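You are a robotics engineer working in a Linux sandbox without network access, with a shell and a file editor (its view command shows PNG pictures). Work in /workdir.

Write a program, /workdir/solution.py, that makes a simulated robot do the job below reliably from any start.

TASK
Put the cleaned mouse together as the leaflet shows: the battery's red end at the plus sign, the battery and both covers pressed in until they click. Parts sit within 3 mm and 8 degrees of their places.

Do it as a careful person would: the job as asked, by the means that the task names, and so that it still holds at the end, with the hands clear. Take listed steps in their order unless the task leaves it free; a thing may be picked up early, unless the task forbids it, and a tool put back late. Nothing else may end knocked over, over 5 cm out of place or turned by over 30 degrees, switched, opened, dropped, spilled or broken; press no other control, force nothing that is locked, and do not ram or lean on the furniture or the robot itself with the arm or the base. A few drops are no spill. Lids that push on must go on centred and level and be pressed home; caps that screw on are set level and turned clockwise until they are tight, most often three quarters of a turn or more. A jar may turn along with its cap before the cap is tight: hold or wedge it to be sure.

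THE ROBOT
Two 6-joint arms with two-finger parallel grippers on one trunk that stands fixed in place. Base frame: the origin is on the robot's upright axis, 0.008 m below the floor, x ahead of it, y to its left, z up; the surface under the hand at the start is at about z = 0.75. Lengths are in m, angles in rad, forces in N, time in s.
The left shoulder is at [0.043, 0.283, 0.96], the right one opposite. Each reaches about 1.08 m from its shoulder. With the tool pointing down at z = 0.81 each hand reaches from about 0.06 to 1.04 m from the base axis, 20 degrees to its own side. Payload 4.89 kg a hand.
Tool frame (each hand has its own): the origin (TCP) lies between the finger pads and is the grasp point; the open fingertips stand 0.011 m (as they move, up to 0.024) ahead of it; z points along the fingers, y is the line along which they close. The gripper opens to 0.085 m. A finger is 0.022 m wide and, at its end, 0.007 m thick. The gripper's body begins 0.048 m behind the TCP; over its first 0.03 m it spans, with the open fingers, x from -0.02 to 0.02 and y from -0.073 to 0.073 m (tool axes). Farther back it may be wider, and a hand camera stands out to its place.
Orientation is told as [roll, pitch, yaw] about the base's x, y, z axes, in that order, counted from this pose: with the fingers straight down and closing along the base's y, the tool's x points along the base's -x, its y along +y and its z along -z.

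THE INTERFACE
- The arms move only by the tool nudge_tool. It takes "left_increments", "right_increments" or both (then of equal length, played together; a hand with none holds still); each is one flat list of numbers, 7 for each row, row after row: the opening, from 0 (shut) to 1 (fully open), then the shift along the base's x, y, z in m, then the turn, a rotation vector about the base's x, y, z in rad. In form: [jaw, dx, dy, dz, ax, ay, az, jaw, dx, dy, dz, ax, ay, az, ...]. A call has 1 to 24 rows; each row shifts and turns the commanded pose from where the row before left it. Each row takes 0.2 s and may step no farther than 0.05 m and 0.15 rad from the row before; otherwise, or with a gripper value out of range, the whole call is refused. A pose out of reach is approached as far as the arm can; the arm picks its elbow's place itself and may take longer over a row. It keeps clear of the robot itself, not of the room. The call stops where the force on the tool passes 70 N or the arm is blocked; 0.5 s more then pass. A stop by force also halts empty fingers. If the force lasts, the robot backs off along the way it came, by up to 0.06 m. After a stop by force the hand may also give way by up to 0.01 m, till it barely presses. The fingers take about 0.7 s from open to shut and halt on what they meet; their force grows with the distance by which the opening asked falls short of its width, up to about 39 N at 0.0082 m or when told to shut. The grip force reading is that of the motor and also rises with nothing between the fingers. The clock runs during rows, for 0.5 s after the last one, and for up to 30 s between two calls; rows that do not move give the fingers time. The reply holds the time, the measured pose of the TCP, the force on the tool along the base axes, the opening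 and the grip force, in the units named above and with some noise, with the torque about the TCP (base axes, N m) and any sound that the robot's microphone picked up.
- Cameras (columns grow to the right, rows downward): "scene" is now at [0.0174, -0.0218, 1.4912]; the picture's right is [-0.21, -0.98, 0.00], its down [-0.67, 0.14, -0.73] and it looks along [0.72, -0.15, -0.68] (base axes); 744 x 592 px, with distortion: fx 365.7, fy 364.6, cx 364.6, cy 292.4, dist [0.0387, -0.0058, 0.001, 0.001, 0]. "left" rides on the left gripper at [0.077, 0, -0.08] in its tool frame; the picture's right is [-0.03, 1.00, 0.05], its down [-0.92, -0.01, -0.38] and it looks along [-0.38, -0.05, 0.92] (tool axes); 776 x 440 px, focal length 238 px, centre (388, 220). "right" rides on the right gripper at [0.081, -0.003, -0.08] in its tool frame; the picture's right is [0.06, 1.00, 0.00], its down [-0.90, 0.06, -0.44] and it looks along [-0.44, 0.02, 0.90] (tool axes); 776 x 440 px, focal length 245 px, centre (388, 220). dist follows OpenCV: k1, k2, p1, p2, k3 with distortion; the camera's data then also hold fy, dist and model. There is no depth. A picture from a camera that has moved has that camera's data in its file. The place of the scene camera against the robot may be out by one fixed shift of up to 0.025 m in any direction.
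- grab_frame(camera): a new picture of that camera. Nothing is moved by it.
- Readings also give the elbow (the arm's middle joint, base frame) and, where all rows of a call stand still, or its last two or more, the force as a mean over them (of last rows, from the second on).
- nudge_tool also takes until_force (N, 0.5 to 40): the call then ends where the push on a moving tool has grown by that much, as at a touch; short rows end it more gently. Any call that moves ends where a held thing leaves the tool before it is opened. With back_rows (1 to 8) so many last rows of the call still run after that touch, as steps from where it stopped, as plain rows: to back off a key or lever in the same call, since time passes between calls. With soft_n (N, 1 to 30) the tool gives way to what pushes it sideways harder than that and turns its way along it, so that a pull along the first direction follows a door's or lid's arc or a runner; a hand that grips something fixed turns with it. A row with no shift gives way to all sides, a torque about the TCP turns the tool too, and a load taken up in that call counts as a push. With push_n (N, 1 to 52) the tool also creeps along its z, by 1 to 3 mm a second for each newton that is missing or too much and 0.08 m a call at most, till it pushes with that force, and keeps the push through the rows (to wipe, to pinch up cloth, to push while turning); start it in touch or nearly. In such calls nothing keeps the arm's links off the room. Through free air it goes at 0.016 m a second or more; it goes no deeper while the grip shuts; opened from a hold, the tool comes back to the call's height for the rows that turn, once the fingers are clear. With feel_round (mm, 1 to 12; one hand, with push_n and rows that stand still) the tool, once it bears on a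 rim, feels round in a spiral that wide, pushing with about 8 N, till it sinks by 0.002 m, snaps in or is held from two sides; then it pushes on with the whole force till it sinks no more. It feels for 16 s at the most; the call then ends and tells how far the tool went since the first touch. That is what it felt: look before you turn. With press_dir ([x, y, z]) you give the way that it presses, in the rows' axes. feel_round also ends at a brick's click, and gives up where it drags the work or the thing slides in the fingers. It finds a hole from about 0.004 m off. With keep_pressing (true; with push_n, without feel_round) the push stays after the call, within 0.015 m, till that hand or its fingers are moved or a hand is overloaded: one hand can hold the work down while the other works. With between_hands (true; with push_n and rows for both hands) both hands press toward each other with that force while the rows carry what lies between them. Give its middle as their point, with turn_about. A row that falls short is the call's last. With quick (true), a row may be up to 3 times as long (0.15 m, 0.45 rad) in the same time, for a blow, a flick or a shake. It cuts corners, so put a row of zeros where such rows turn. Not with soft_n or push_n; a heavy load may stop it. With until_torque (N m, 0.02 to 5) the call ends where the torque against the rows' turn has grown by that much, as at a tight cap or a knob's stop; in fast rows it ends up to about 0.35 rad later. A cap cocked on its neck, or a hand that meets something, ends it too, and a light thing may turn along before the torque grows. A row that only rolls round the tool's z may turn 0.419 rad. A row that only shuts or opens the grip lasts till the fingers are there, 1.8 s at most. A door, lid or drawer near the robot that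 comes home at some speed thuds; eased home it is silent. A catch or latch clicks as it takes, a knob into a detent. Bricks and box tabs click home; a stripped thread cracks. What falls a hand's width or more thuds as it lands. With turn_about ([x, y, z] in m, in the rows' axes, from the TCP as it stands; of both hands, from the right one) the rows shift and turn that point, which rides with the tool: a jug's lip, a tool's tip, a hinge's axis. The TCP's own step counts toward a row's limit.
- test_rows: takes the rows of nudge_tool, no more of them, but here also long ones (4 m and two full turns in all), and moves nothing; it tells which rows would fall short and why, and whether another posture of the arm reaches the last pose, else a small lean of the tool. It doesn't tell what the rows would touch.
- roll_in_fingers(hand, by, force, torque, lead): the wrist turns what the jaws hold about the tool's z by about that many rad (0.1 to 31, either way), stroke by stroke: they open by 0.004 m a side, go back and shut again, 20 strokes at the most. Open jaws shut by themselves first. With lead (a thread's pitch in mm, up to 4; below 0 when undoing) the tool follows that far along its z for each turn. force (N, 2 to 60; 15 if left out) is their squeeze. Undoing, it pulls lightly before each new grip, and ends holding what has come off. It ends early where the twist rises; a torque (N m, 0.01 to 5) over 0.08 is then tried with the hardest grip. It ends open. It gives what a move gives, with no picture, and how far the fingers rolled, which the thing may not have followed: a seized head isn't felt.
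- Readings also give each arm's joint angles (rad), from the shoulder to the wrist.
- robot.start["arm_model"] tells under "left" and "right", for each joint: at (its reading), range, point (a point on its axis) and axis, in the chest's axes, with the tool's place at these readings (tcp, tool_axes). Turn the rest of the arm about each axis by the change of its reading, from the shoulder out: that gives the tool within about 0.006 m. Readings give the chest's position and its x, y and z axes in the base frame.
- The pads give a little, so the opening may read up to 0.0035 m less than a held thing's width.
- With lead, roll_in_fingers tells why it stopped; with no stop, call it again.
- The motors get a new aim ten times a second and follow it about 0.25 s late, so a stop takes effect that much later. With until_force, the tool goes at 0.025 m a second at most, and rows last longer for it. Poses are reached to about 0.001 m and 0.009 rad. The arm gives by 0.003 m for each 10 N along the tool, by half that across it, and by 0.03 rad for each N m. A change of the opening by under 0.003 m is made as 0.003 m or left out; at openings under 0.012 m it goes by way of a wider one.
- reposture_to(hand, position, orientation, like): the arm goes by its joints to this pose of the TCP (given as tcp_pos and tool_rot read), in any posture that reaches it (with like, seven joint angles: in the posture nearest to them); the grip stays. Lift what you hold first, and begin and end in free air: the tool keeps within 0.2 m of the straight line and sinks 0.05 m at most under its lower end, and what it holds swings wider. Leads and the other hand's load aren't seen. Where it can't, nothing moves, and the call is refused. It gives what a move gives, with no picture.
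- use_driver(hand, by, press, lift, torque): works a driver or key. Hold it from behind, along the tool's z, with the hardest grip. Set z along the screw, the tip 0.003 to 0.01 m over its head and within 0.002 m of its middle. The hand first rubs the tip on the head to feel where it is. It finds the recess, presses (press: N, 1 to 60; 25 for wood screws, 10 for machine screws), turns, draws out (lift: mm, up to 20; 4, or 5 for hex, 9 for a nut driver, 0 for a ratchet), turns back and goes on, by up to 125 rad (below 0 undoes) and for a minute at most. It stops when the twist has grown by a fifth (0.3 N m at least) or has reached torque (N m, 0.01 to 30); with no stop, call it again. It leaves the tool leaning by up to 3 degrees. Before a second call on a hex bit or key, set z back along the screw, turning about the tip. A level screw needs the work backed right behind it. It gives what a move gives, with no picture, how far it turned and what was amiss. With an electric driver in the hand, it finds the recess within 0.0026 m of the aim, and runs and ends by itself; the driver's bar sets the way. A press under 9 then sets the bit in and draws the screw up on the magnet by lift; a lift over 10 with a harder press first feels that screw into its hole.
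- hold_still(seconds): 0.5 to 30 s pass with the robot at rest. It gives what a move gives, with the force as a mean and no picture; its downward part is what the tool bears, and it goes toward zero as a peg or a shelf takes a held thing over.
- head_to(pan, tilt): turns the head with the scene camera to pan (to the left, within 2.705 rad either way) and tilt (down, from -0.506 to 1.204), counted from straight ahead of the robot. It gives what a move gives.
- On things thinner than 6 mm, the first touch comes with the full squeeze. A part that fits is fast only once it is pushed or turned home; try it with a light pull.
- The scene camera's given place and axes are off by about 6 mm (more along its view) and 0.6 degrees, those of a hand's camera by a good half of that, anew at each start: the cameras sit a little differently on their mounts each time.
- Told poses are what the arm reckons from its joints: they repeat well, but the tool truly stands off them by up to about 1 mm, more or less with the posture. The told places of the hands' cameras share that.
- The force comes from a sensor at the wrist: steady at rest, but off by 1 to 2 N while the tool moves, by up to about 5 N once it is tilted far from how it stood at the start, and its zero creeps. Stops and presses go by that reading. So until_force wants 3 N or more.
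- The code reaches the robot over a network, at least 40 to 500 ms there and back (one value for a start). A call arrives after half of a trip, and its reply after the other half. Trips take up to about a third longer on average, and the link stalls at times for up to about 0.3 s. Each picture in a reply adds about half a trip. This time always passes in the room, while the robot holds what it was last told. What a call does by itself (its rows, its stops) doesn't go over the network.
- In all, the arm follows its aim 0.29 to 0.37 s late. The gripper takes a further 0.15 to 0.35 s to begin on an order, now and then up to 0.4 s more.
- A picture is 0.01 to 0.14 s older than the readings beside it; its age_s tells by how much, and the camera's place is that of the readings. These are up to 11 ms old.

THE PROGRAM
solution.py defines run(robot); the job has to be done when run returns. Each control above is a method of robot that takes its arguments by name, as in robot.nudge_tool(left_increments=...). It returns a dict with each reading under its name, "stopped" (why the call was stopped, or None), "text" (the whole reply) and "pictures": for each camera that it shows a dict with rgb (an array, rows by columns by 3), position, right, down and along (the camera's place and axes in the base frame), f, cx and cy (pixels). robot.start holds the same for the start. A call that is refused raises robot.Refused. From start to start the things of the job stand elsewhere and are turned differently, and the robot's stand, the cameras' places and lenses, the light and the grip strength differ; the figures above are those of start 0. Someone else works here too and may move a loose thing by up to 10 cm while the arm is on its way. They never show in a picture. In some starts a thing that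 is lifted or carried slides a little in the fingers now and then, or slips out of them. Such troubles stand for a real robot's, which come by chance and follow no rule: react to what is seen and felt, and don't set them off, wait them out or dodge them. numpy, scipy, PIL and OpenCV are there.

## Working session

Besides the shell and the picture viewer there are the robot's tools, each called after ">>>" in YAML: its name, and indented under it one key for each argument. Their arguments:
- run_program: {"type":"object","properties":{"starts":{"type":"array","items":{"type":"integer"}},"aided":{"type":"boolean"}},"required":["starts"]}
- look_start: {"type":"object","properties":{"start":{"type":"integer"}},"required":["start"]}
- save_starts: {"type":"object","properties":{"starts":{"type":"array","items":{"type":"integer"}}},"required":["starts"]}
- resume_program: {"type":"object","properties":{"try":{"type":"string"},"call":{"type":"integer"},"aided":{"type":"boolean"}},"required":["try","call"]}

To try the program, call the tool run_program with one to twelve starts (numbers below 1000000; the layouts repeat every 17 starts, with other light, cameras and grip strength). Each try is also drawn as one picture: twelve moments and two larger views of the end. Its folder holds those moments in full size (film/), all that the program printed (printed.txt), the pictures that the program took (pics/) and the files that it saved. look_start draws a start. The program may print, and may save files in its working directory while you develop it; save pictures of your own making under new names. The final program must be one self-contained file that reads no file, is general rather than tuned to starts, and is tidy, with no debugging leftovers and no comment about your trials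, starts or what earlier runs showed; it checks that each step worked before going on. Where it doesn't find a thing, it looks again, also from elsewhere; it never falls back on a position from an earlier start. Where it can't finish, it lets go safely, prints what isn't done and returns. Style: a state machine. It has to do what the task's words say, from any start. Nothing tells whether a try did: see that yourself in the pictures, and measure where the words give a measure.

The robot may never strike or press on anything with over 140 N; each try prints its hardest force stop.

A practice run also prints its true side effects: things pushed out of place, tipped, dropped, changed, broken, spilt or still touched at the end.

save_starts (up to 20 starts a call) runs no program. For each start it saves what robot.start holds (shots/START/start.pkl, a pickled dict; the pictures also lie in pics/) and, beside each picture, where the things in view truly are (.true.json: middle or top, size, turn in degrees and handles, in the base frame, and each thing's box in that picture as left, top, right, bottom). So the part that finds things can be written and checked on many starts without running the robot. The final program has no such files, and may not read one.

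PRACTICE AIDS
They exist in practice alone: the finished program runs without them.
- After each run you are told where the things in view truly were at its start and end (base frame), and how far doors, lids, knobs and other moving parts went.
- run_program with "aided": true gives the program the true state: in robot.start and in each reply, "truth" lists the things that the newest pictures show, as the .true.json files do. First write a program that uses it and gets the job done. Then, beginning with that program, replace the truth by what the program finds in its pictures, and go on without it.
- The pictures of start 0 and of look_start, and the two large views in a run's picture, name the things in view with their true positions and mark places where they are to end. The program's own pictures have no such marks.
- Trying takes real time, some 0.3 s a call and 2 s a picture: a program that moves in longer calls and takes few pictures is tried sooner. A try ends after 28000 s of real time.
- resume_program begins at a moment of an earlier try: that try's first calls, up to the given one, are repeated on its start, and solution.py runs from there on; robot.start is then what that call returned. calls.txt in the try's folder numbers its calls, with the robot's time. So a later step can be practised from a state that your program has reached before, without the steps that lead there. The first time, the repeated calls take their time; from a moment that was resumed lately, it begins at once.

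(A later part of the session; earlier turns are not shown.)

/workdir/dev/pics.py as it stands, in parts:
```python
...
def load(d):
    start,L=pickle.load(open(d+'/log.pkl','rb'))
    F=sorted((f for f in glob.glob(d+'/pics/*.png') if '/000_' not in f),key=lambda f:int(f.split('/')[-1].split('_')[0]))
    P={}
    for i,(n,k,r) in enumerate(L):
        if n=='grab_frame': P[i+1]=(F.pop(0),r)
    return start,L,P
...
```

View /workdir/runs/029_start199/film.png

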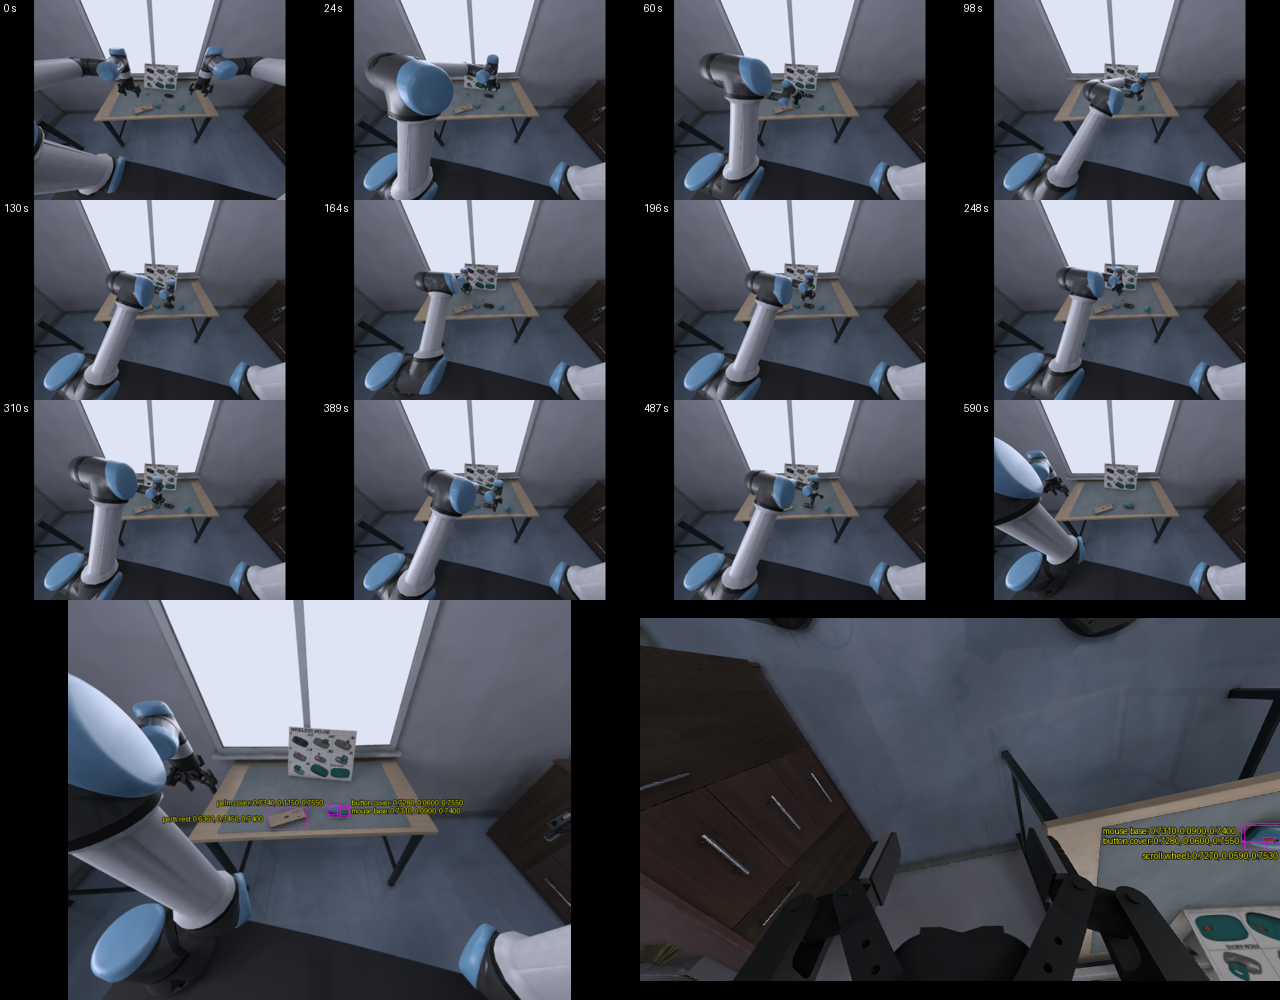

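```bash
cd /workdir && ls runs/029_start196/pics | tail -44 | tr '\n' ' '; echo; for s in 194 195 196 197 198 199 200 201 202 203 204 205; do echo -n "$s: "; ls runs/029_start$s/pics/*.png | wc -l; done; cat runs/029_start196/pics/$(ls runs/029_start196/pics | grep json | tail -1) | head -c 1200
```

```text
314_right.json 314_right.png 316_right.json 316_right.png 317_right.json 317_right.png 328_right.json 328_right.png 336_right.json 336_right.png 338_right.json 338_right.png 340_right.json 340_right.png 346_left.json 346_left.png 348_left.json 348_left.png 350_left.json 350_left.png 352_left.json 352_left.png 354_left.json 354_left.png 356_left.json 356_left.png 359_left.json 359_left.png 361_left.json 361_left.png 364_left.json 364_left.png 367_left.json 367_left.png 368_left.json 368_left.png 374_left.json 374_left.png 382_left.json 382_left.png 384_left.json 384_left.png 386_left.json 386_left.png 
194: 120
195: 120
196: 140
197: 135
198: 116
199: 120
200: 109
201: 129
202: 120
203: 132
204: 111
205: 134
{"position": [0.7165, 0.1994, 0.9032], "right": [0.9985, -0.0364, 0.0395], "down": [-0.0491, -0.9162, 0.3976], "along": [0.0217, -0.399, -0.9167], "f": 243.5, "cx": 388.0, "cy": 220.0, "age_s": 0.034}
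```

```bash
cd /workdir && cat > dev/sheet.py <<'EOF'
import sys,glob,json,cv2,numpy as np
# python3 dev/sheet.py 'runs/029*' index out
tiles=[]
for d in sorted(glob.glob(sys.argv[1])):
    f=sorted(glob.glob(d+'/pics/*.png'),key=lambda s:int(s.split('/')[-1].split('_')[0]))
    im=cv2.imread(f[int(sys.argv[2])])
    c=im[220-125:220+125,388-150:388+150]
    c=cv2.resize(c,(450,375),interpolation=cv2.INTER_CUBIC)
    c=(255*(c/255.)**0.7).astype(np.uint8)
    cv2.putText(c,d.split('start')[-1],(5,22),0,0.8,(0,255,255),2)
    tiles.append(c)
while len(tiles)%4: tiles.append(0*tiles[0])
cv2.imwrite(sys.argv[3],np.vstack([np.hstack(tiles[i:i+4]) for i in range(0,len(tiles),4)]))
EOF
python3 dev/sheet.py 'runs/029*' -12 view/sheet029.png
```

```text
(no output)
```

View /workdir/view/sheet029.png

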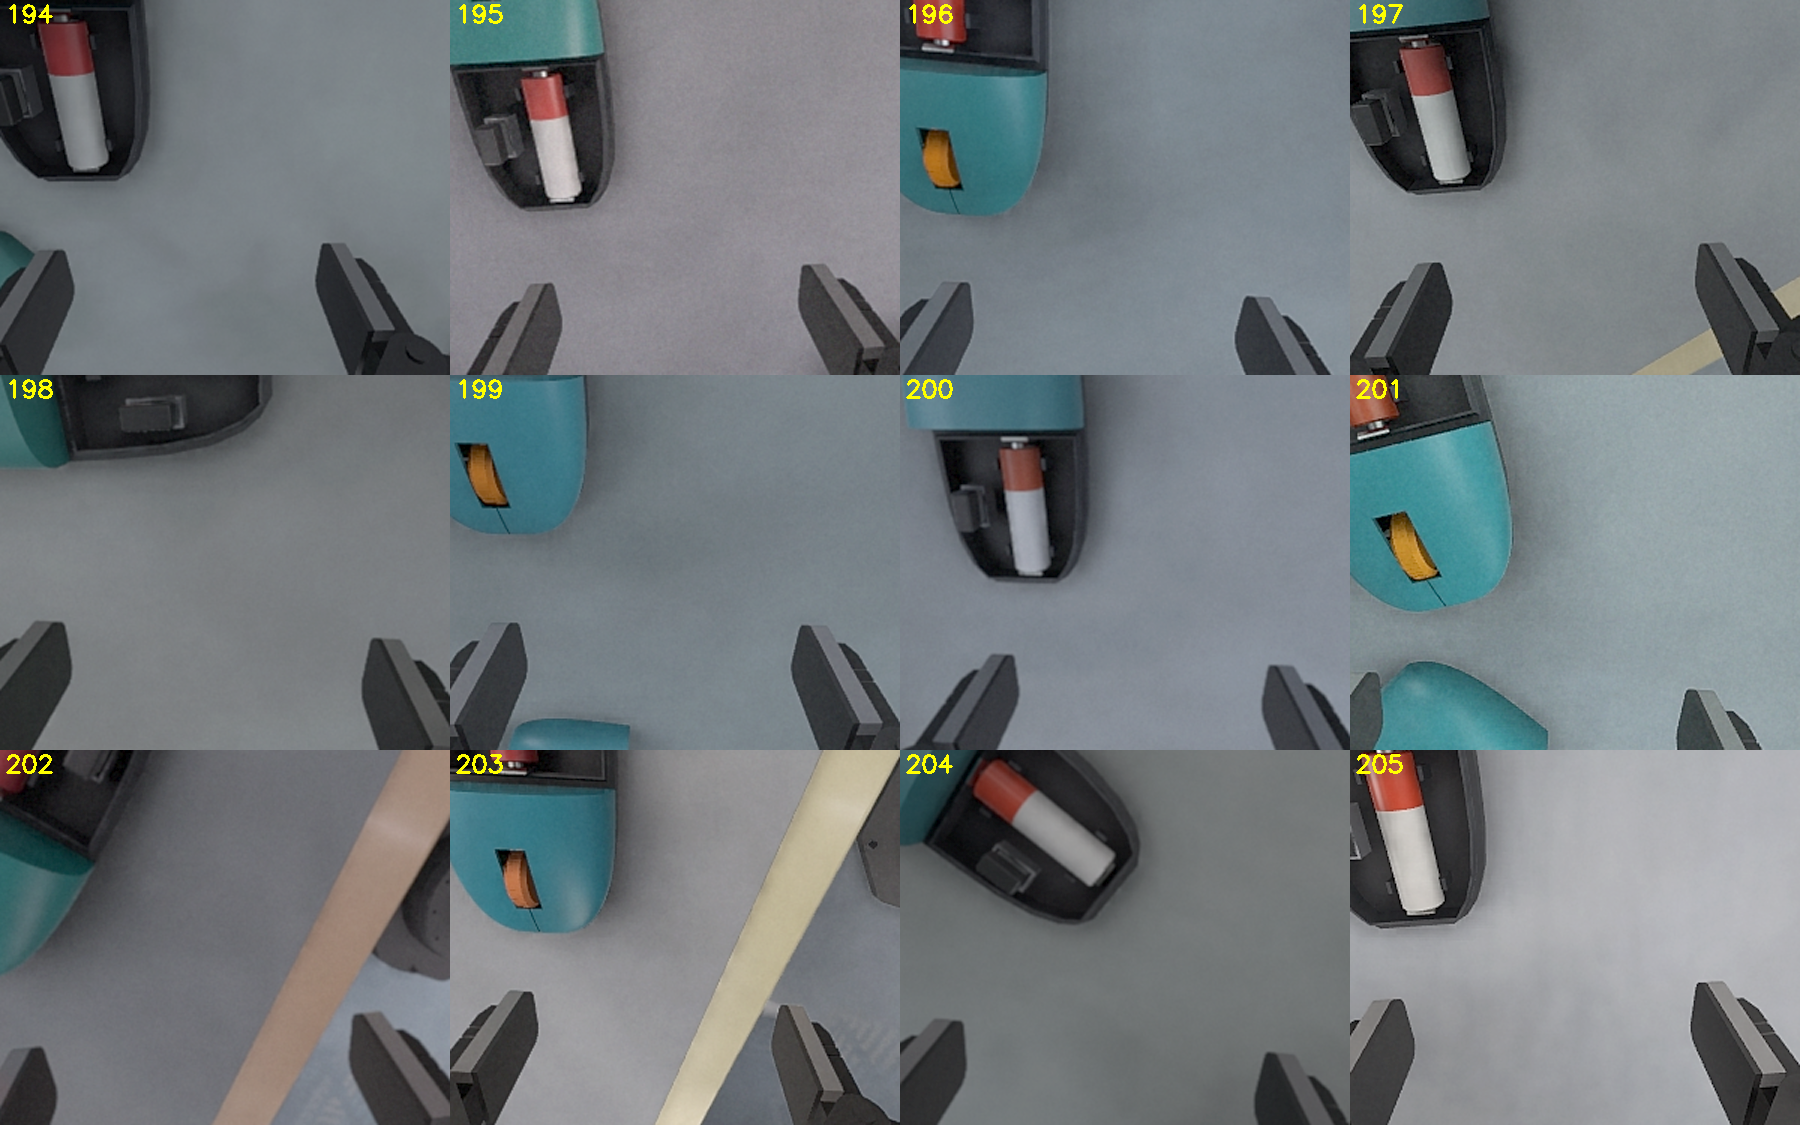

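```bash
cd /workdir && sed -i 's/c=im\[220-125:220+125,388-150:388+150\]/c=im[0:250,130:430]/' dev/sheet.py && python3 dev/sheet.py 'runs/029*' -12 view/sheet029.png
```

```text
(no output)
```

View /workdir/view/sheet029.png

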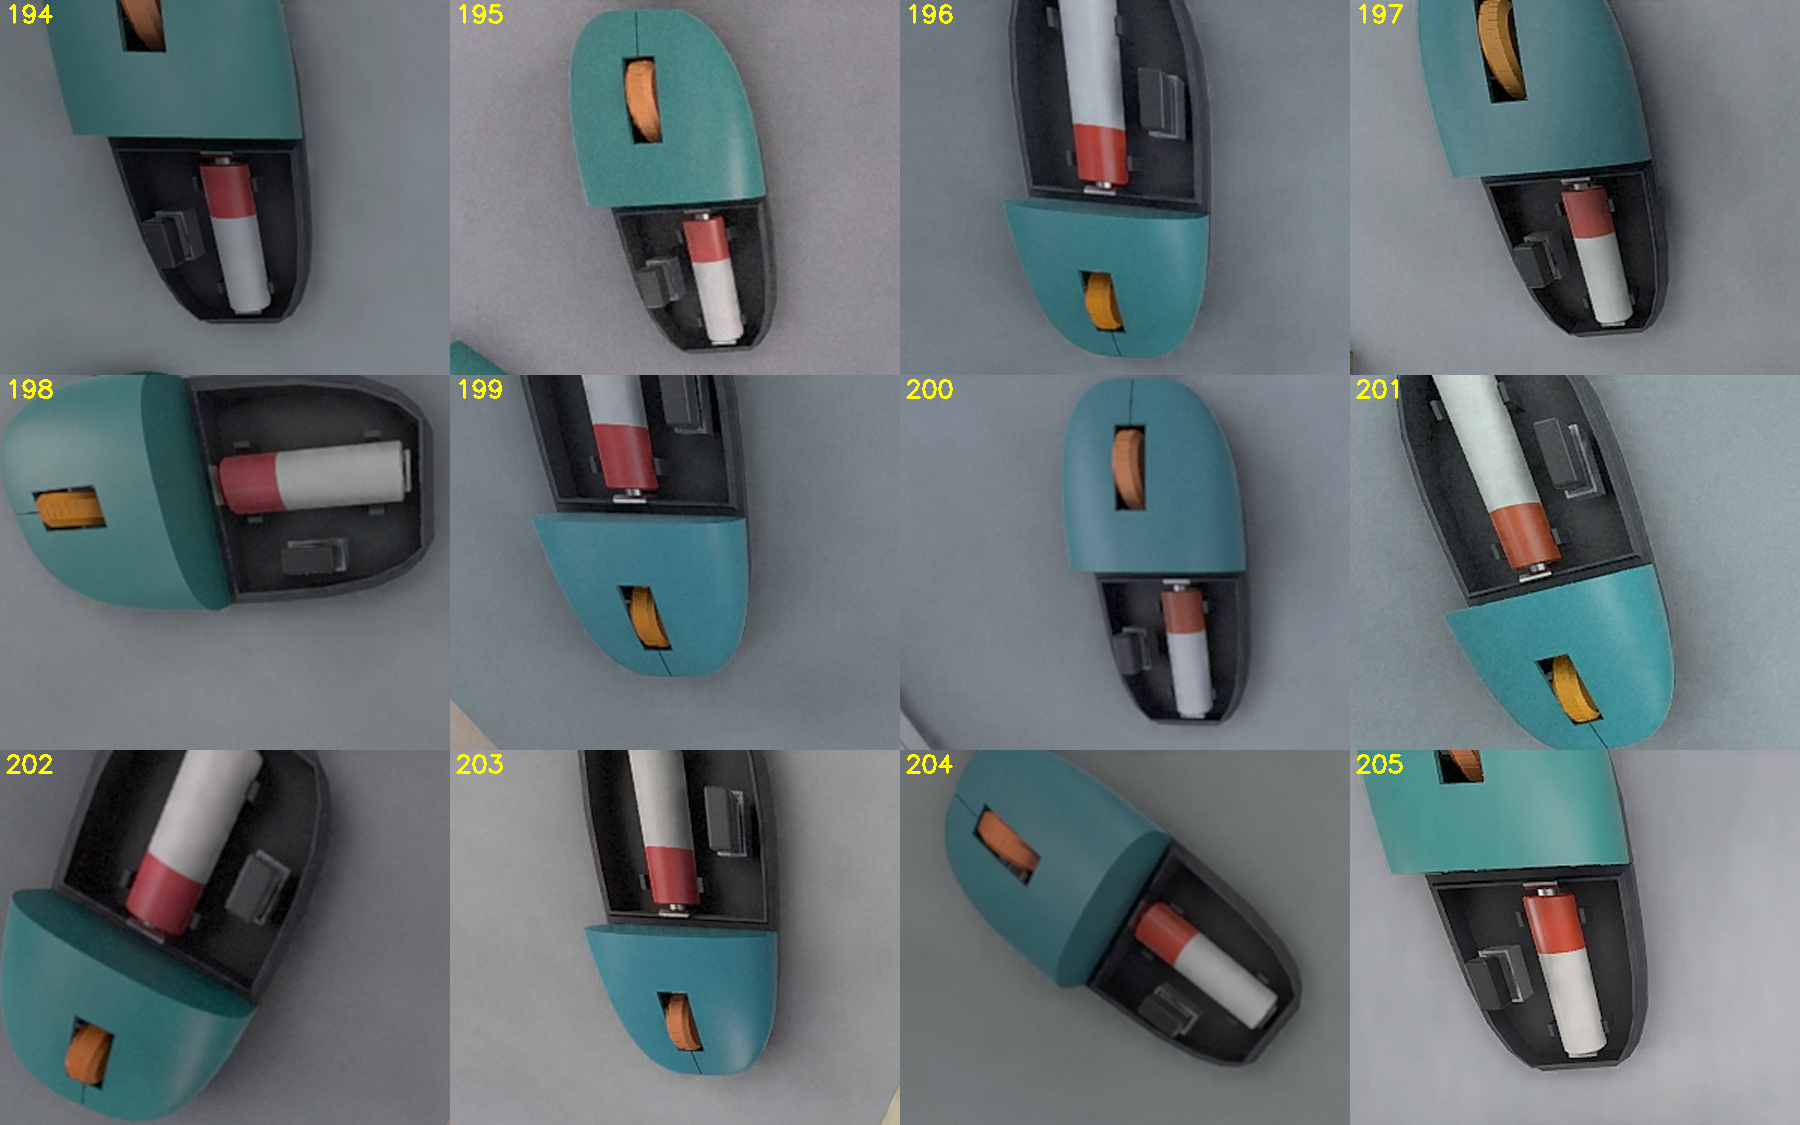

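>>> run_program:
  starts: [206,207,208,209,210,211,212,213,214,215,216,217]

```text
start 206: the program ran to its end; ended at 555 s after 297 calls; force stops 0; side effects: none; picture: runs/030_start206/film.png
truly, at the start (base frame, m): mouse base middle [0.859, -0.245, 0.752], turned -172.0 degrees; circuit board middle [0.933, 0.088, 0.756], turned 133.0 degrees; scroll wheel middle [0.88, -0.08, 0.756], turned -20.0 degrees; mouse receiver middle [0.745, -0.123, 0.755], turned -137.0 degrees; mouse battery middle [0.901, -0.152, 0.752], turned -57.0 degrees; button cover middle [0.923, -0.531, 0.759], turned -17.0 degrees; palm cover middle [0.757, -0.38, 0.759], turned -85.0 degrees; parts rest middle [0.831, 0.111, 0.753], turned -102.0 degrees
truly, at the end (base frame, m): mouse base middle [0.863, -0.245, 0.752], turned -170.0 degrees; circuit board middle [0.834, -0.25, 0.759], turned -170.0 degrees; scroll wheel middle [0.83, -0.251, 0.767], turned 10.0 degrees; mouse battery middle [0.887, -0.237, 0.755], turned -169.0 degrees; button cover middle [0.831, -0.25, 0.769], turned -170.0 degrees; palm cover middle [0.889, -0.24, 0.769], turned -170.0 degrees
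The mouse is put together.

start 207: the program ran to its end; ended at 624 s after 326 calls; force stops 0; side effects: none; picture: runs/030_start207/film.png
truly, at the start (base frame, m): mouse base middle [0.74, 0.116, 0.745], turned 41.0 degrees; circuit board middle [0.743, 0.449, 0.763], turned -25.0 degrees; scroll wheel middle [0.859, 0.141, 0.749], turned -43.0 degrees; mouse receiver middle [0.894, 0.086, 0.748], turned -132.0 degrees; mouse battery middle [0.737, 0.307, 0.757], turned -123.0 degrees; button cover middle [0.774, -0.093, 0.752], turned -133.0 degrees; palm cover middle [0.982, -0.234, 0.752], turned 94.0 degrees; parts rest middle [0.748, 0.371, 0.746], turned -46.0 degrees
truly, at the end (base frame, m): mouse base middle [0.741, 0.115, 0.745], turned 40.0 degrees; circuit board middle [0.766, 0.136, 0.752], turned 40.0 degrees; scroll wheel middle [0.769, 0.139, 0.76], turned 40.0 degrees; mouse receiver middle [0.71, 0.112, 0.752], turned -140.0 degrees; mouse battery middle [0.724, 0.095, 0.748], turned 40.0 degrees; button cover middle [0.767, 0.137, 0.763], turned 40.0 degrees; palm cover middle [0.72, 0.097, 0.763], turned 40.0 degrees; parts rest middle [0.748, 0.371, 0.746], turned -46.0 degrees
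The mouse is put together.

start 208: the program ran to its end; ended at 676 s after 348 calls; force stops 0; side effects: none; picture: runs/030_start208/film.png
truly, at the start (base frame, m): mouse base middle [0.9, -0.166, 0.742], turned 161.0 degrees; circuit board middle [0.745, 0.218, 0.746], turned -122.0 degrees; scroll wheel middle [0.699, -0.097, 0.746], turned 55.0 degrees; mouse receiver middle [0.865, 0.213, 0.745], turned -134.0 degrees; mouse battery middle [0.733, 0.017, 0.759], turned 35.0 degrees; button cover middle [0.934, -0.347, 0.749], turned 47.0 degrees; palm cover middle [0.669, -0.223, 0.749], turned -130.0 degrees; parts rest middle [0.751, 0.061, 0.743], turned -71.0 degrees
truly, at the end (base frame, m): mouse base middle [0.807, -0.152, 0.742], turned 162.0 degrees; circuit board middle [0.777, -0.142, 0.749], turned 162.0 degrees; scroll wheel middle [0.773, -0.14, 0.757], turned -18.0 degrees; mouse receiver middle [0.825, -0.176, 0.749], turned 162.0 degrees; mouse battery middle [0.833, -0.156, 0.745], turned 161.0 degrees; button cover middle [0.775, -0.141, 0.759], turned 162.0 degrees; palm cover middle [0.834, -0.161, 0.76], turned 162.0 degrees
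The mouse is put together.

start 209: the program ran to its end; ended at 553 s after 303 calls; force stops 0; side effects: none; picture: runs/030_start209/film.png
truly, at the start (base frame, m): mouse base middle [0.675, -0.018, 0.746], turned -68.0 degrees; circuit board middle [0.897, 0.263, 0.75], turned 52.0 degrees; scroll wheel middle [0.805, -0.015, 0.75], turned -15.0 degrees; mouse receiver middle [0.711, 0.076, 0.749], turned -26.0 degrees; mouse battery middle [0.89, -0.043, 0.746], turned -120.0 degrees; button cover middle [0.808, -0.289, 0.752], turned 17.0 degrees; palm cover middle [0.752, -0.106, 0.753], turned 43.0 degrees; parts rest middle [0.796, 0.173, 0.747], turned -71.0 degrees
truly, at the end (base frame, m): mouse base middle [0.676, -0.014, 0.746], turned -67.0 degrees; circuit board middle [0.686, -0.04, 0.752], turned -67.0 degrees; scroll wheel middle [0.687, -0.043, 0.76], turned -68.0 degrees; mouse battery middle [0.664, 0.005, 0.749], turned -67.0 degrees; button cover middle [0.688, -0.042, 0.761], turned -67.0 degrees; palm cover middle [0.667, 0.008, 0.762], turned -68.0 degrees
The mouse is put together.

start 210: the program ran to its end; ended at 595 s after 267 calls; force stops 0; side effects: wm wheel on the floor; picture: runs/030_start210/film.png
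truly, at the start (base frame, m): mouse base middle [0.891, 0.082, 0.743], turned 48.0 degrees; circuit board middle [0.819, 0.196, 0.746], turned 161.0 degrees; scroll wheel middle [0.755, 0.101, 0.747], turned 170.0 degrees; mouse receiver middle [1.038, 0.298, 0.746], turned -65.0 degrees; mouse battery middle [1.01, 0.331, 0.743], turned 137.0 degrees; button cover middle [0.869, -0.118, 0.749], turned -38.0 degrees; palm cover middle [0.95, -0.282, 0.75], turned 60.0 degrees
truly, at the end (base frame, m): mouse base middle [0.88, 0.089, 0.743], turned 18.0 degrees; circuit board middle [0.909, 0.099, 0.749], turned 18.0 degrees; mouse receiver middle [1.038, 0.298, 0.746], turned -65.0 degrees; mouse battery middle [1.01, 0.331, 0.743], turned 137.0 degrees; button cover middle [0.869, -0.118, 0.749], turned -38.0 degrees; palm cover middle [0.95, -0.282, 0.75], turned 60.0 degrees
Not done: scroll wheel, battery, receiver, button cover, palm cover not in place.

start 211: the program ran to its end; ended at 670 s after 360 calls; force stops 0; side effects: none; picture: runs/030_start211/film.png
truly, at the start (base frame, m): mouse base middle [0.746, -0.078, 0.747], turned 147.0 degrees; circuit board middle [0.693, 0.216, 0.768], turned 109.0 degrees; scroll wheel middle [0.77, 0.028, 0.751], turned -67.0 degrees; mouse receiver middle [0.743, 0.094, 0.75], turned 167.0 degrees; mouse battery middle [0.916, 0.114, 0.747], turned -24.0 degrees; button cover middle [0.908, -0.309, 0.754], turned 57.0 degrees; palm cover middle [0.818, -0.205, 0.754], turned -90.0 degrees; parts rest middle [0.656, 0.252, 0.748], turned -98.0 degrees
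truly, at the end (base frame, m): mouse base middle [0.748, -0.081, 0.747], turned 147.0 degrees; circuit board middle [0.721, -0.063, 0.754], turned 147.0 degrees; scroll wheel middle [0.717, -0.061, 0.762], turned -35.0 degrees; mouse receiver middle [0.76, -0.109, 0.753], turned -33.0 degrees; mouse battery middle [0.773, -0.092, 0.75], turned 147.0 degrees; button cover middle [0.719, -0.062, 0.764], turned 147.0 degrees; palm cover middle [0.772, -0.096, 0.765], turned 147.0 degrees
The mouse is put together.

start 212: the program ran to its end; ended at 550 s after 311 calls; force stops 0; side effects: none; picture: runs/030_start212/film.png
truly, at the start (base frame, m): mouse base middle [0.758, -0.169, 0.745], turned -173.0 degrees; circuit board middle [0.934, 0.124, 0.764], turned -160.0 degrees; scroll wheel middle [0.701, 0.137, 0.749], turned 59.0 degrees; mouse receiver middle [0.771, -0.036, 0.748], turned -25.0 degrees; mouse battery middle [0.904, -0.08, 0.745], turned -161.0 degrees; button cover middle [0.814, -0.501, 0.751], turned 57.0 degrees; palm cover middle [0.861, -0.281, 0.752], turned -137.0 degrees
truly, at the end (base frame, m): mouse base middle [0.76, -0.169, 0.745], turned -173.0 degrees; circuit board middle [0.73, -0.172, 0.751], turned -173.0 degrees; scroll wheel middle [0.726, -0.173, 0.759], turned 7.0 degrees; mouse receiver middle [0.784, -0.182, 0.751], turned 7.0 degrees; mouse battery middle [0.783, -0.163, 0.748], turned -173.0 degrees; button cover middle [0.729, -0.173, 0.761], turned -174.0 degrees; palm cover middle [0.785, -0.166, 0.761], turned -173.0 degrees
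The mouse is put together.

start 213: the program ran to its end; ended at 709 s after 324 calls; force stops 0; side effects: none; picture: runs/030_start213/film.png
truly, at the start (base frame, m): mouse base middle [0.775, 0.183, 0.756], turned -97.0 degrees; circuit board middle [0.569, 0.319, 0.758], turned -106.0 degrees; scroll wheel middle [0.877, 0.171, 0.759], turned -117.0 degrees; mouse receiver middle [0.908, 0.254, 0.759], turned -136.0 degrees; mouse battery middle [0.779, 0.259, 0.762], turned -104.0 degrees; button cover middle [0.904, -0.099, 0.762], turned -121.0 degrees; palm cover middle [0.793, -0.085, 0.762], turned -83.0 degrees; parts rest middle [0.676, 0.415, 0.756], turned -137.0 degrees
truly, at the end (base frame, m): mouse base middle [0.775, 0.184, 0.756], turned -97.0 degrees; circuit board middle [0.772, 0.154, 0.762], turned -97.0 degrees; scroll wheel middle [0.772, 0.15, 0.77], turned 83.0 degrees; button cover middle [0.771, 0.152, 0.772], turned -96.0 degrees; palm cover middle [0.778, 0.21, 0.773], turned -97.0 degrees; parts rest middle [0.676, 0.415, 0.756], turned -137.0 degrees
The mouse is put together.

start 214: the program ran to its end; ended at 733 s after 354 calls; force stops 0; side effects: none; picture: runs/030_start214/film.png
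truly, at the start (base frame, m): mouse base middle [0.878, 0.016, 0.748], turned -40.0 degrees; circuit board middle [0.707, 0.196, 0.751], turned 176.0 degrees; scroll wheel middle [0.809, -0.127, 0.751], turned -63.0 degrees; mouse receiver middle [0.725, -0.087, 0.751], turned 142.0 degrees; mouse battery middle [0.845, 0.059, 0.76], turned 150.0 degrees; button cover middle [0.621, -0.228, 0.754], turned 132.0 degrees; palm cover middle [0.815, -0.349, 0.754], turned 174.0 degrees; parts rest middle [0.841, 0.208, 0.748], turned -71.0 degrees
truly, at the end (base frame, m): mouse base middle [0.807, -0.029, 0.748], turned -40.0 degrees; circuit board middle [0.83, -0.048, 0.754], turned -40.0 degrees; scroll wheel middle [0.833, -0.051, 0.762], turned -40.0 degrees; mouse receiver middle [0.799, -0.001, 0.754], turned 140.0 degrees; mouse battery middle [0.785, -0.016, 0.75], turned -40.0 degrees; button cover middle [0.832, -0.049, 0.764], turned -40.0 degrees; palm cover middle [0.787, -0.012, 0.765], turned -40.0 degrees
The mouse is put together.

start 215: the program ran to its end; ended at 572 s after 299 calls; force stops 0; side effects: none; picture: runs/030_start215/film.png
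truly, at the start (base frame, m): mouse base middle [0.841, 0.262, 0.752], turned 157.0 degrees; circuit board middle [0.657, 0.258, 0.756], turned 69.0 degrees; scroll wheel middle [0.642, 0.317, 0.756], turned 86.0 degrees; mouse receiver middle [0.757, 0.613, 0.755], turned -133.0 degrees; mouse battery middle [0.85, 0.425, 0.752], turned -92.0 degrees; button cover middle [0.787, 0.152, 0.759], turned 36.0 degrees; palm cover middle [0.809, -0.008, 0.759], turned 77.0 degrees; parts rest middle [0.701, 0.465, 0.753], turned -131.0 degrees
truly, at the end (base frame, m): mouse base middle [0.844, 0.261, 0.752], turned 156.0 degrees; scroll wheel middle [0.813, 0.275, 0.767], turned -25.0 degrees; button cover middle [0.814, 0.274, 0.769], turned 156.0 degrees; palm cover middle [0.869, 0.25, 0.77], turned 156.0 degrees; parts rest middle [0.701, 0.465, 0.753], turned -131.0 degrees
The mouse is put together.

start 216: the program ran to its end; ended at 635 s after 318 calls; force stops 0; side effects: none; picture: runs/030_start216/film.png
truly, at the start (base frame, m): mouse base middle [0.898, 0.114, 0.74], turned -96.0 degrees; circuit board middle [0.882, 0.382, 0.743], turned -157.0 degrees; scroll wheel middle [0.883, 0.517, 0.743], turned 71.0 degrees; mouse receiver middle [0.803, 0.169, 0.742], turned 32.0 degrees; mouse battery middle [0.63, 0.336, 0.754], turned 103.0 degrees; button cover middle [0.697, 0.213, 0.745], turned 132.0 degrees; palm cover middle [0.726, -0.039, 0.746], turned -6.0 degrees; parts rest middle [0.636, 0.345, 0.74], turned -57.0 degrees
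truly, at the end (base frame, m): mouse base middle [0.732, 0.077, 0.74], turned -96.0 degrees; circuit board middle [0.729, 0.049, 0.746], turned -96.0 degrees; scroll wheel middle [0.73, 0.046, 0.753], turned -96.0 degrees; button cover middle [0.729, 0.047, 0.755], turned -96.0 degrees; palm cover middle [0.735, 0.101, 0.755], turned -96.0 degrees; parts rest middle [0.636, 0.345, 0.74], turned -57.0 degrees
The mouse is put together.

start 217: the program ran to its end; ended at 809 s after 412 calls; force stops 0; side effects: none; picture: runs/030_start217/film.png
truly, at the start (base frame, m): mouse base middle [0.831, -0.323, 0.754], turned -115.0 degrees; circuit board middle [0.78, -0.411, 0.757], turned -20.0 degrees; scroll wheel middle [0.993, -0.042, 0.758], turned -5.0 degrees; mouse receiver middle [0.935, -0.259, 0.757], turned 79.0 degrees; mouse battery middle [0.831, -0.005, 0.77], turned 154.0 degrees; button cover middle [0.854, -0.504, 0.76], turned 60.0 degrees; palm cover middle [0.681, -0.422, 0.761], turned -131.0 degrees; parts rest middle [0.826, 0.001, 0.755], turned -106.0 degrees
truly, at the end (base frame, m): mouse base middle [0.842, -0.238, 0.754], turned -114.0 degrees; scroll wheel middle [0.828, -0.268, 0.768], turned -114.0 degrees; mouse receiver middle [0.866, -0.223, 0.76], turned 66.0 degrees; mouse battery middle [0.848, -0.214, 0.757], turned -114.0 degrees; button cover middle [0.829, -0.267, 0.77], turned -114.0 degrees; palm cover middle [0.852, -0.214, 0.771], turned -114.0 degrees
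The mouse is put together.
```

```bash
cd /workdir && md5sum solution.py dev/final_candidate_1.py && ls runs/030_start210/pics | grep png | tr '\n' ' '; echo; awk '{printf "%s:%s:%s ", $1,$2,substr($4,1,1)}' runs/030_start210/calls.txt
```

```text
bf2b559dd97e6432b0904ea3231983cc  solution.py
bf2b559dd97e6432b0904ea3231983cc  dev/final_candidate_1.py
000_left.png 000_right.png 000_scene.png 004_right.png 006_right.png 009_right.png 011_right.png 015_left.png 018_left.png 020_left.png 023_left.png 026_left.png 028_left.png 031_left.png 035_left.png 038_left.png 040_left.png 043_left.png 046_left.png 048_left.png 051_left.png 053_left.png 057_left.png 059_left.png 061_left.png 064_left.png 066_left.png 070_left.png 072_left.png 078_left.png 081_left.png 083_left.png 086_left.png 088_left.png 090_left.png 093_left.png 095_left.png 098_left.png 101_left.png 102_left.png 113_left.png 115_left.png 117_left.png 121_left.png 123_left.png 125_left.png 129_left.png 131_left.png 133_left.png 137_left.png 139_left.png 142_left.png 146_left.png 147_left.png 151_left.png 153_left.png 156_left.png 158_left.png 162_left.png 164_left.png 167_left.png 169_left.png 171_left.png 173_left.png 175_left.png 177_left.png 180_left.png 183_left.png 185_left.png 187_left.png 192_right.png 194_right.png 196_right.png 198_right.png 202_left.png 204_left.png 206_left.png 208_left.png 212_right.png 214_right.png 216_right.png 218_right.png 221_left.png 224_left.png 226_left.png 228_left.png 231_right.png 233_right.png 236_right.png 238_right.png 241_left.png 243_left.png 245_left.png 247_left.png 251_right.png 253_right.png 255_right.png 257_right.png 260_left.png 262_left.png 265_left.png 267_left.png 270_right.png 272_right.png 274_right.png 276_right.png 280_left.png 282_left.png 284_left.png 286_left.png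 289_right.png 292_right.png 294_right.png 296_right.png 299_left.png 301_left.png 303_left.png 305_left.png 
1:3.5:n 2:6.3:n 3:6.6:g 4:10.2:n 5:10.5:g 6:13.3:n 7:13.6:g 8:17.4:n 9:17.7:g 10:21.7:n 11:24.9:n 12:25.2:g 13:28.6:n 14:28.9:g 15:31.7:n 16:32.0:g 17:35.2:n 18:35.5:g 19:45.1:n 20:45.5:g 21:48.0:n 22:48.4:g 23:50.6:n 24:50.9:g 25:59.2:n 26:63.6:n 27:63.9:g 28:67.5:n 29:67.8:g 30:72.2:n 31:72.6:g 32:76.0:n 33:76.3:g 34:80.1:n 35:80.4:g 36:83.8:n 37:84.1:g 38:87.9:n 39:88.2:g 40:92.8:n 41:93.1:g 42:109.4:n 43:109.7:g 44:112.1:n 45:112.4:g 46:114.6:n 47:114.9:g 48:121.6:n 49:121.9:g 50:125.7:n 51:126.0:g 52:128.2:n 53:130.2:n 54:130.6:g 55:133.7:n 56:134.0:g 57:138.0:n 58:140.0:n 59:141.8:n 60:145.2:n 61:145.5:g 62:147.9:n 63:148.2:g 64:150.4:n 65:150.8:g 66:158.3:n 67:158.7:g 68:160.9:n 69:161.2:g 70:163.6:n 71:163.9:g 72:169.8:n 73:170.2:g 74:174.0:n 75:174.3:g 76:176.7:n 77:178.7:n 78:179.1:g 79:185.0:n 80:185.3:g 81:185.9:g 82:187.5:n 83:188.9:n 84:190.3:n 85:191.8:n 86:196.1:n 87:198.4:n 88:200.2:n 89:202.6:n 90:203.0:g 91:205.1:n 92:205.4:g 93:207.8:n 94:208.2:g 95:225.3:n 96:228.5:n 97:228.8:g 98:231.2:n 99:231.6:g 100:233.7:n 101:234.1:g 102:252.9:n 103:255.7:n 104:256.0:g 105:258.2:n 106:258.5:g 107:260.9:n 108:261.2:g 109:268.5:n 110:271.7:n 111:272.1:g 112:275.8:n 113:276.2:g 114:278.1:n 115:280.1:n 116:280.5:g 117:286.6:n 118:288.6:n 119:288.9:g 120:289.5:g 121:291.1:n 122:294.0:n 123:296.1:n 124:296.4:g 125:300.5:n 126:300.8:g 127:303.8:n 128:304.1:g 129:306.7:n 130:307.1:g 131:310.6:n 132:312.5:n 133:316.9:n 134:317.2:g 135:319.4:n 136:319.7:g 137:322.1:n 138:322.4:g 139:326.0:n 140:326.3:g 141:328.7:n 142:329.0:g 143:331.6:n 144:331.9:g 145:335.4:n 146:335.7:g 147:337.9:n 148:338.2:g 149:340.6:n 150:340.9:g 151:347.6:n 152:351.2:n 153:351.5:g 154:353.9:n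 155:354.2:g 156:356.4:n 157:356.7:g 158:363.4:n 159:365.2:n 160:368.4:n 161:368.7:g 162:372.1:n 163:372.4:g 164:375.2:n 165:375.5:g 166:378.7:n 167:379.1:g 168:383.1:n 169:386.3:n 170:386.6:g 171:390.0:n 172:390.3:g 173:393.1:n 174:393.4:g 175:396.6:n 176:396.9:g 177:401.8:n 178:404.6:n 179:405.0:g 180:408.4:n 181:408.7:g 182:411.5:n 183:411.8:g 184:415.2:n 185:415.5:g 186:419.1:n 187:422.3:n 188:422.6:g 189:426.0:n 190:426.3:g 191:429.1:n 192:429.4:g 193:432.6:n 194:432.9:g 195:437.7:n 196:441.5:n 197:441.8:g 198:445.4:n 199:445.8:g 200:448.6:n 201:448.9:g 202:452.1:n 203:452.4:g 204:456.8:n 205:460.4:n 206:460.7:g 207:464.3:n 208:464.7:g 209:467.4:n 210:467.8:g 211:471.0:n 212:471.3:g 213:476.5:n 214:479.3:n 215:479.7:g 216:483.1:n 217:483.4:g 218:486.2:n 219:486.5:g 220:489.7:n 221:490.0:g 222:493.6:n 223:496.4:n 224:496.7:g 225:500.1:n 226:500.4:g 227:503.2:n 228:503.5:g 229:506.9:n 230:507.3:g 231:511.6:n 232:516.8:n 233:517.1:g 234:520.5:n 235:520.8:g 236:523.6:n 237:523.9:g 238:527.1:n 239:527.4:g 240:531.6:n 241:536.4:n 242:536.7:g 243:540.1:n 244:540.5:g 245:543.2:n 246:543.5:g 247:546.7:n 248:547.0:g 249:553.3:n 250:557.9:n 251:558.2:g 252:561.8:n 253:562.2:g 254:564.9:n 255:565.3:g 256:568.4:n 257:568.8:g 258:573.7:n 259:579.3:n 260:579.6:g 261:583.0:n 262:583.4:g 263:586.2:n 264:586.5:g 265:589.7:n 266:590.0:g 267:594.9:n 
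```

View /workdir/runs/030_start210/film.png

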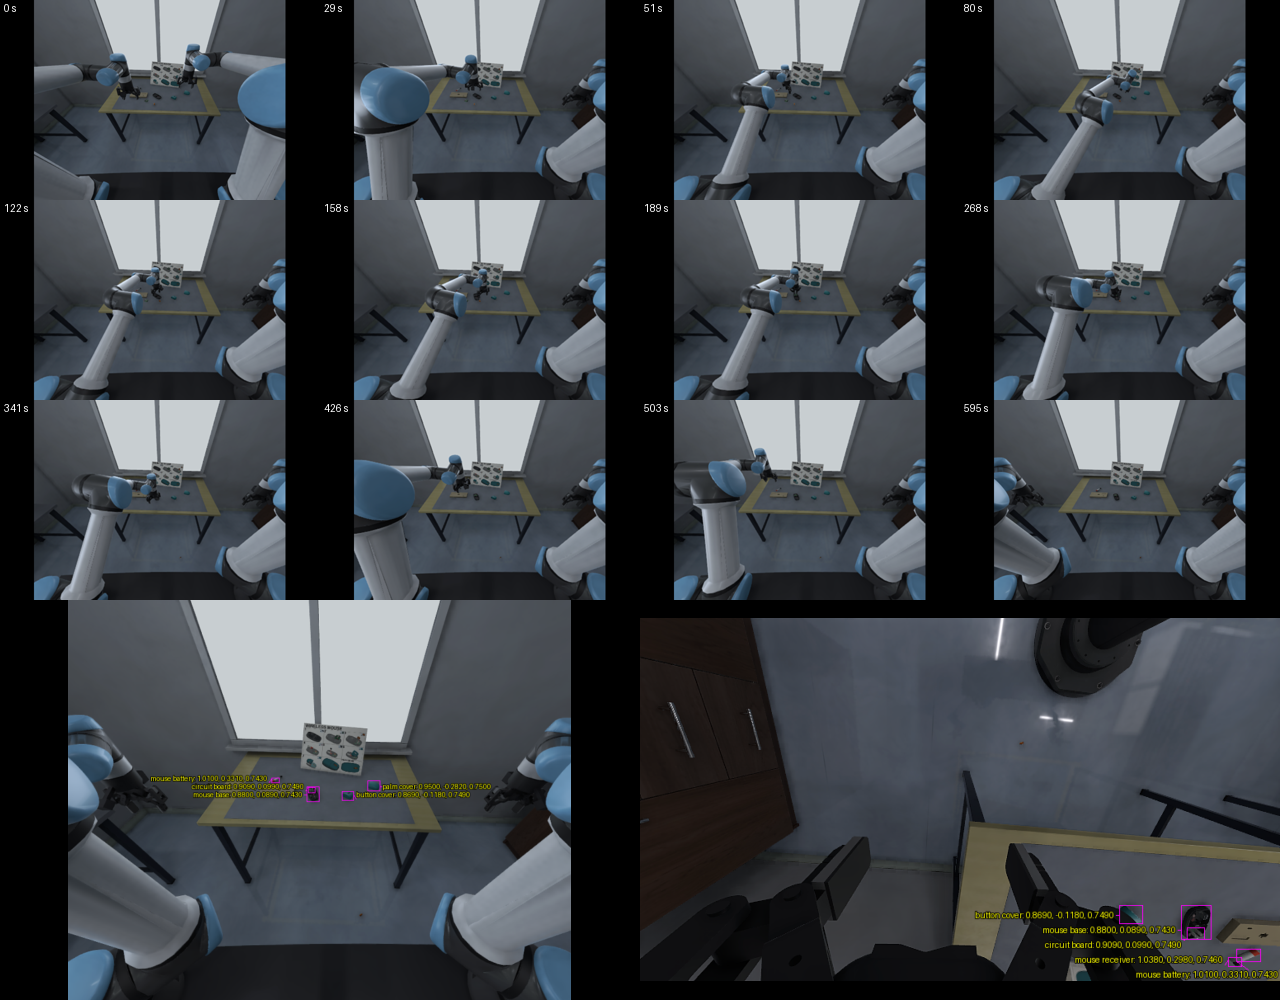

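```bash
cd /workdir && cat > dev/strip.py <<'EOF'
import sys,glob,json,cv2,numpy as np
# python3 dev/strip.py RUN_DIR out n1 n2 ...
tiles=[]
for n in sys.argv[3:]:
    f=glob.glob(f'{sys.argv[1]}/pics/{int(n):03d}_*.png')[0]
    im=cv2.imread(f); j=json.load(open(f[:-3]+'json'))
    c=(255*(im[:,88:688]/255.)**0.65).astype(np.uint8)
    cv2.putText(c,f"{n} {j['position']}",(5,22),0,0.6,(0,255,255),2)
    tiles.append(c)
while len(tiles)%3: tiles.append(0*tiles[0])
cv2.imwrite(sys.argv[2],np.vstack([np.hstack(tiles[i:i+3]) for i in range(0,len(tiles),3)]))
EOF
python3 dev/strip.py runs/030_start210 view/s210.png 125 133 137 139 142 146 147 151 153
```

```text
(no output)
```

View /workdir/view/s210.png

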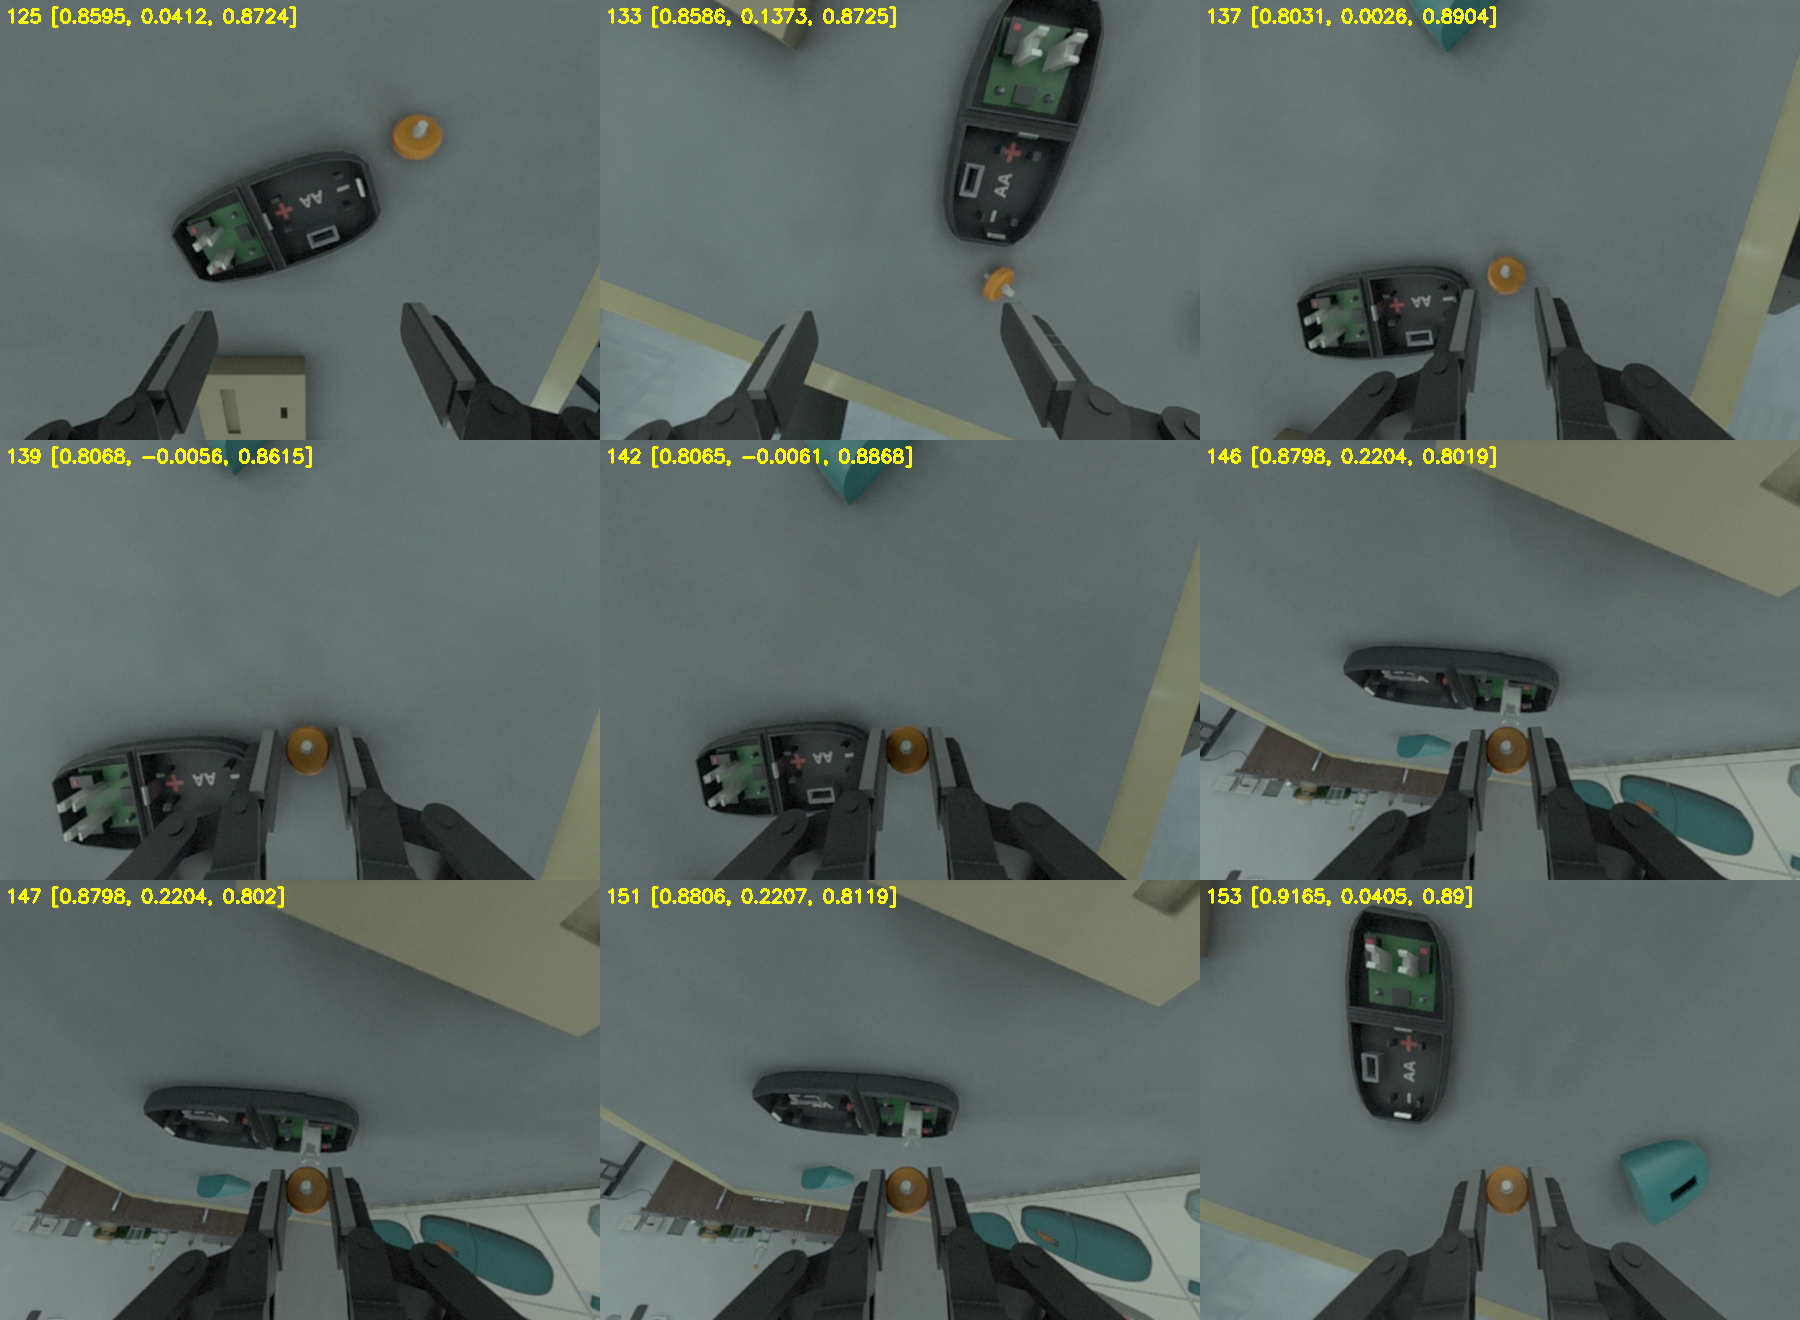

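```bash
cd /workdir && python3 dev/strip.py runs/030_start210 view/s210b.png 156 158 162 164 167 169 && python3 dev/strip.py runs/030_start210 view/s210c.png 061 066 070 072 078 081 086 102 113
```

```text
(no output)
```

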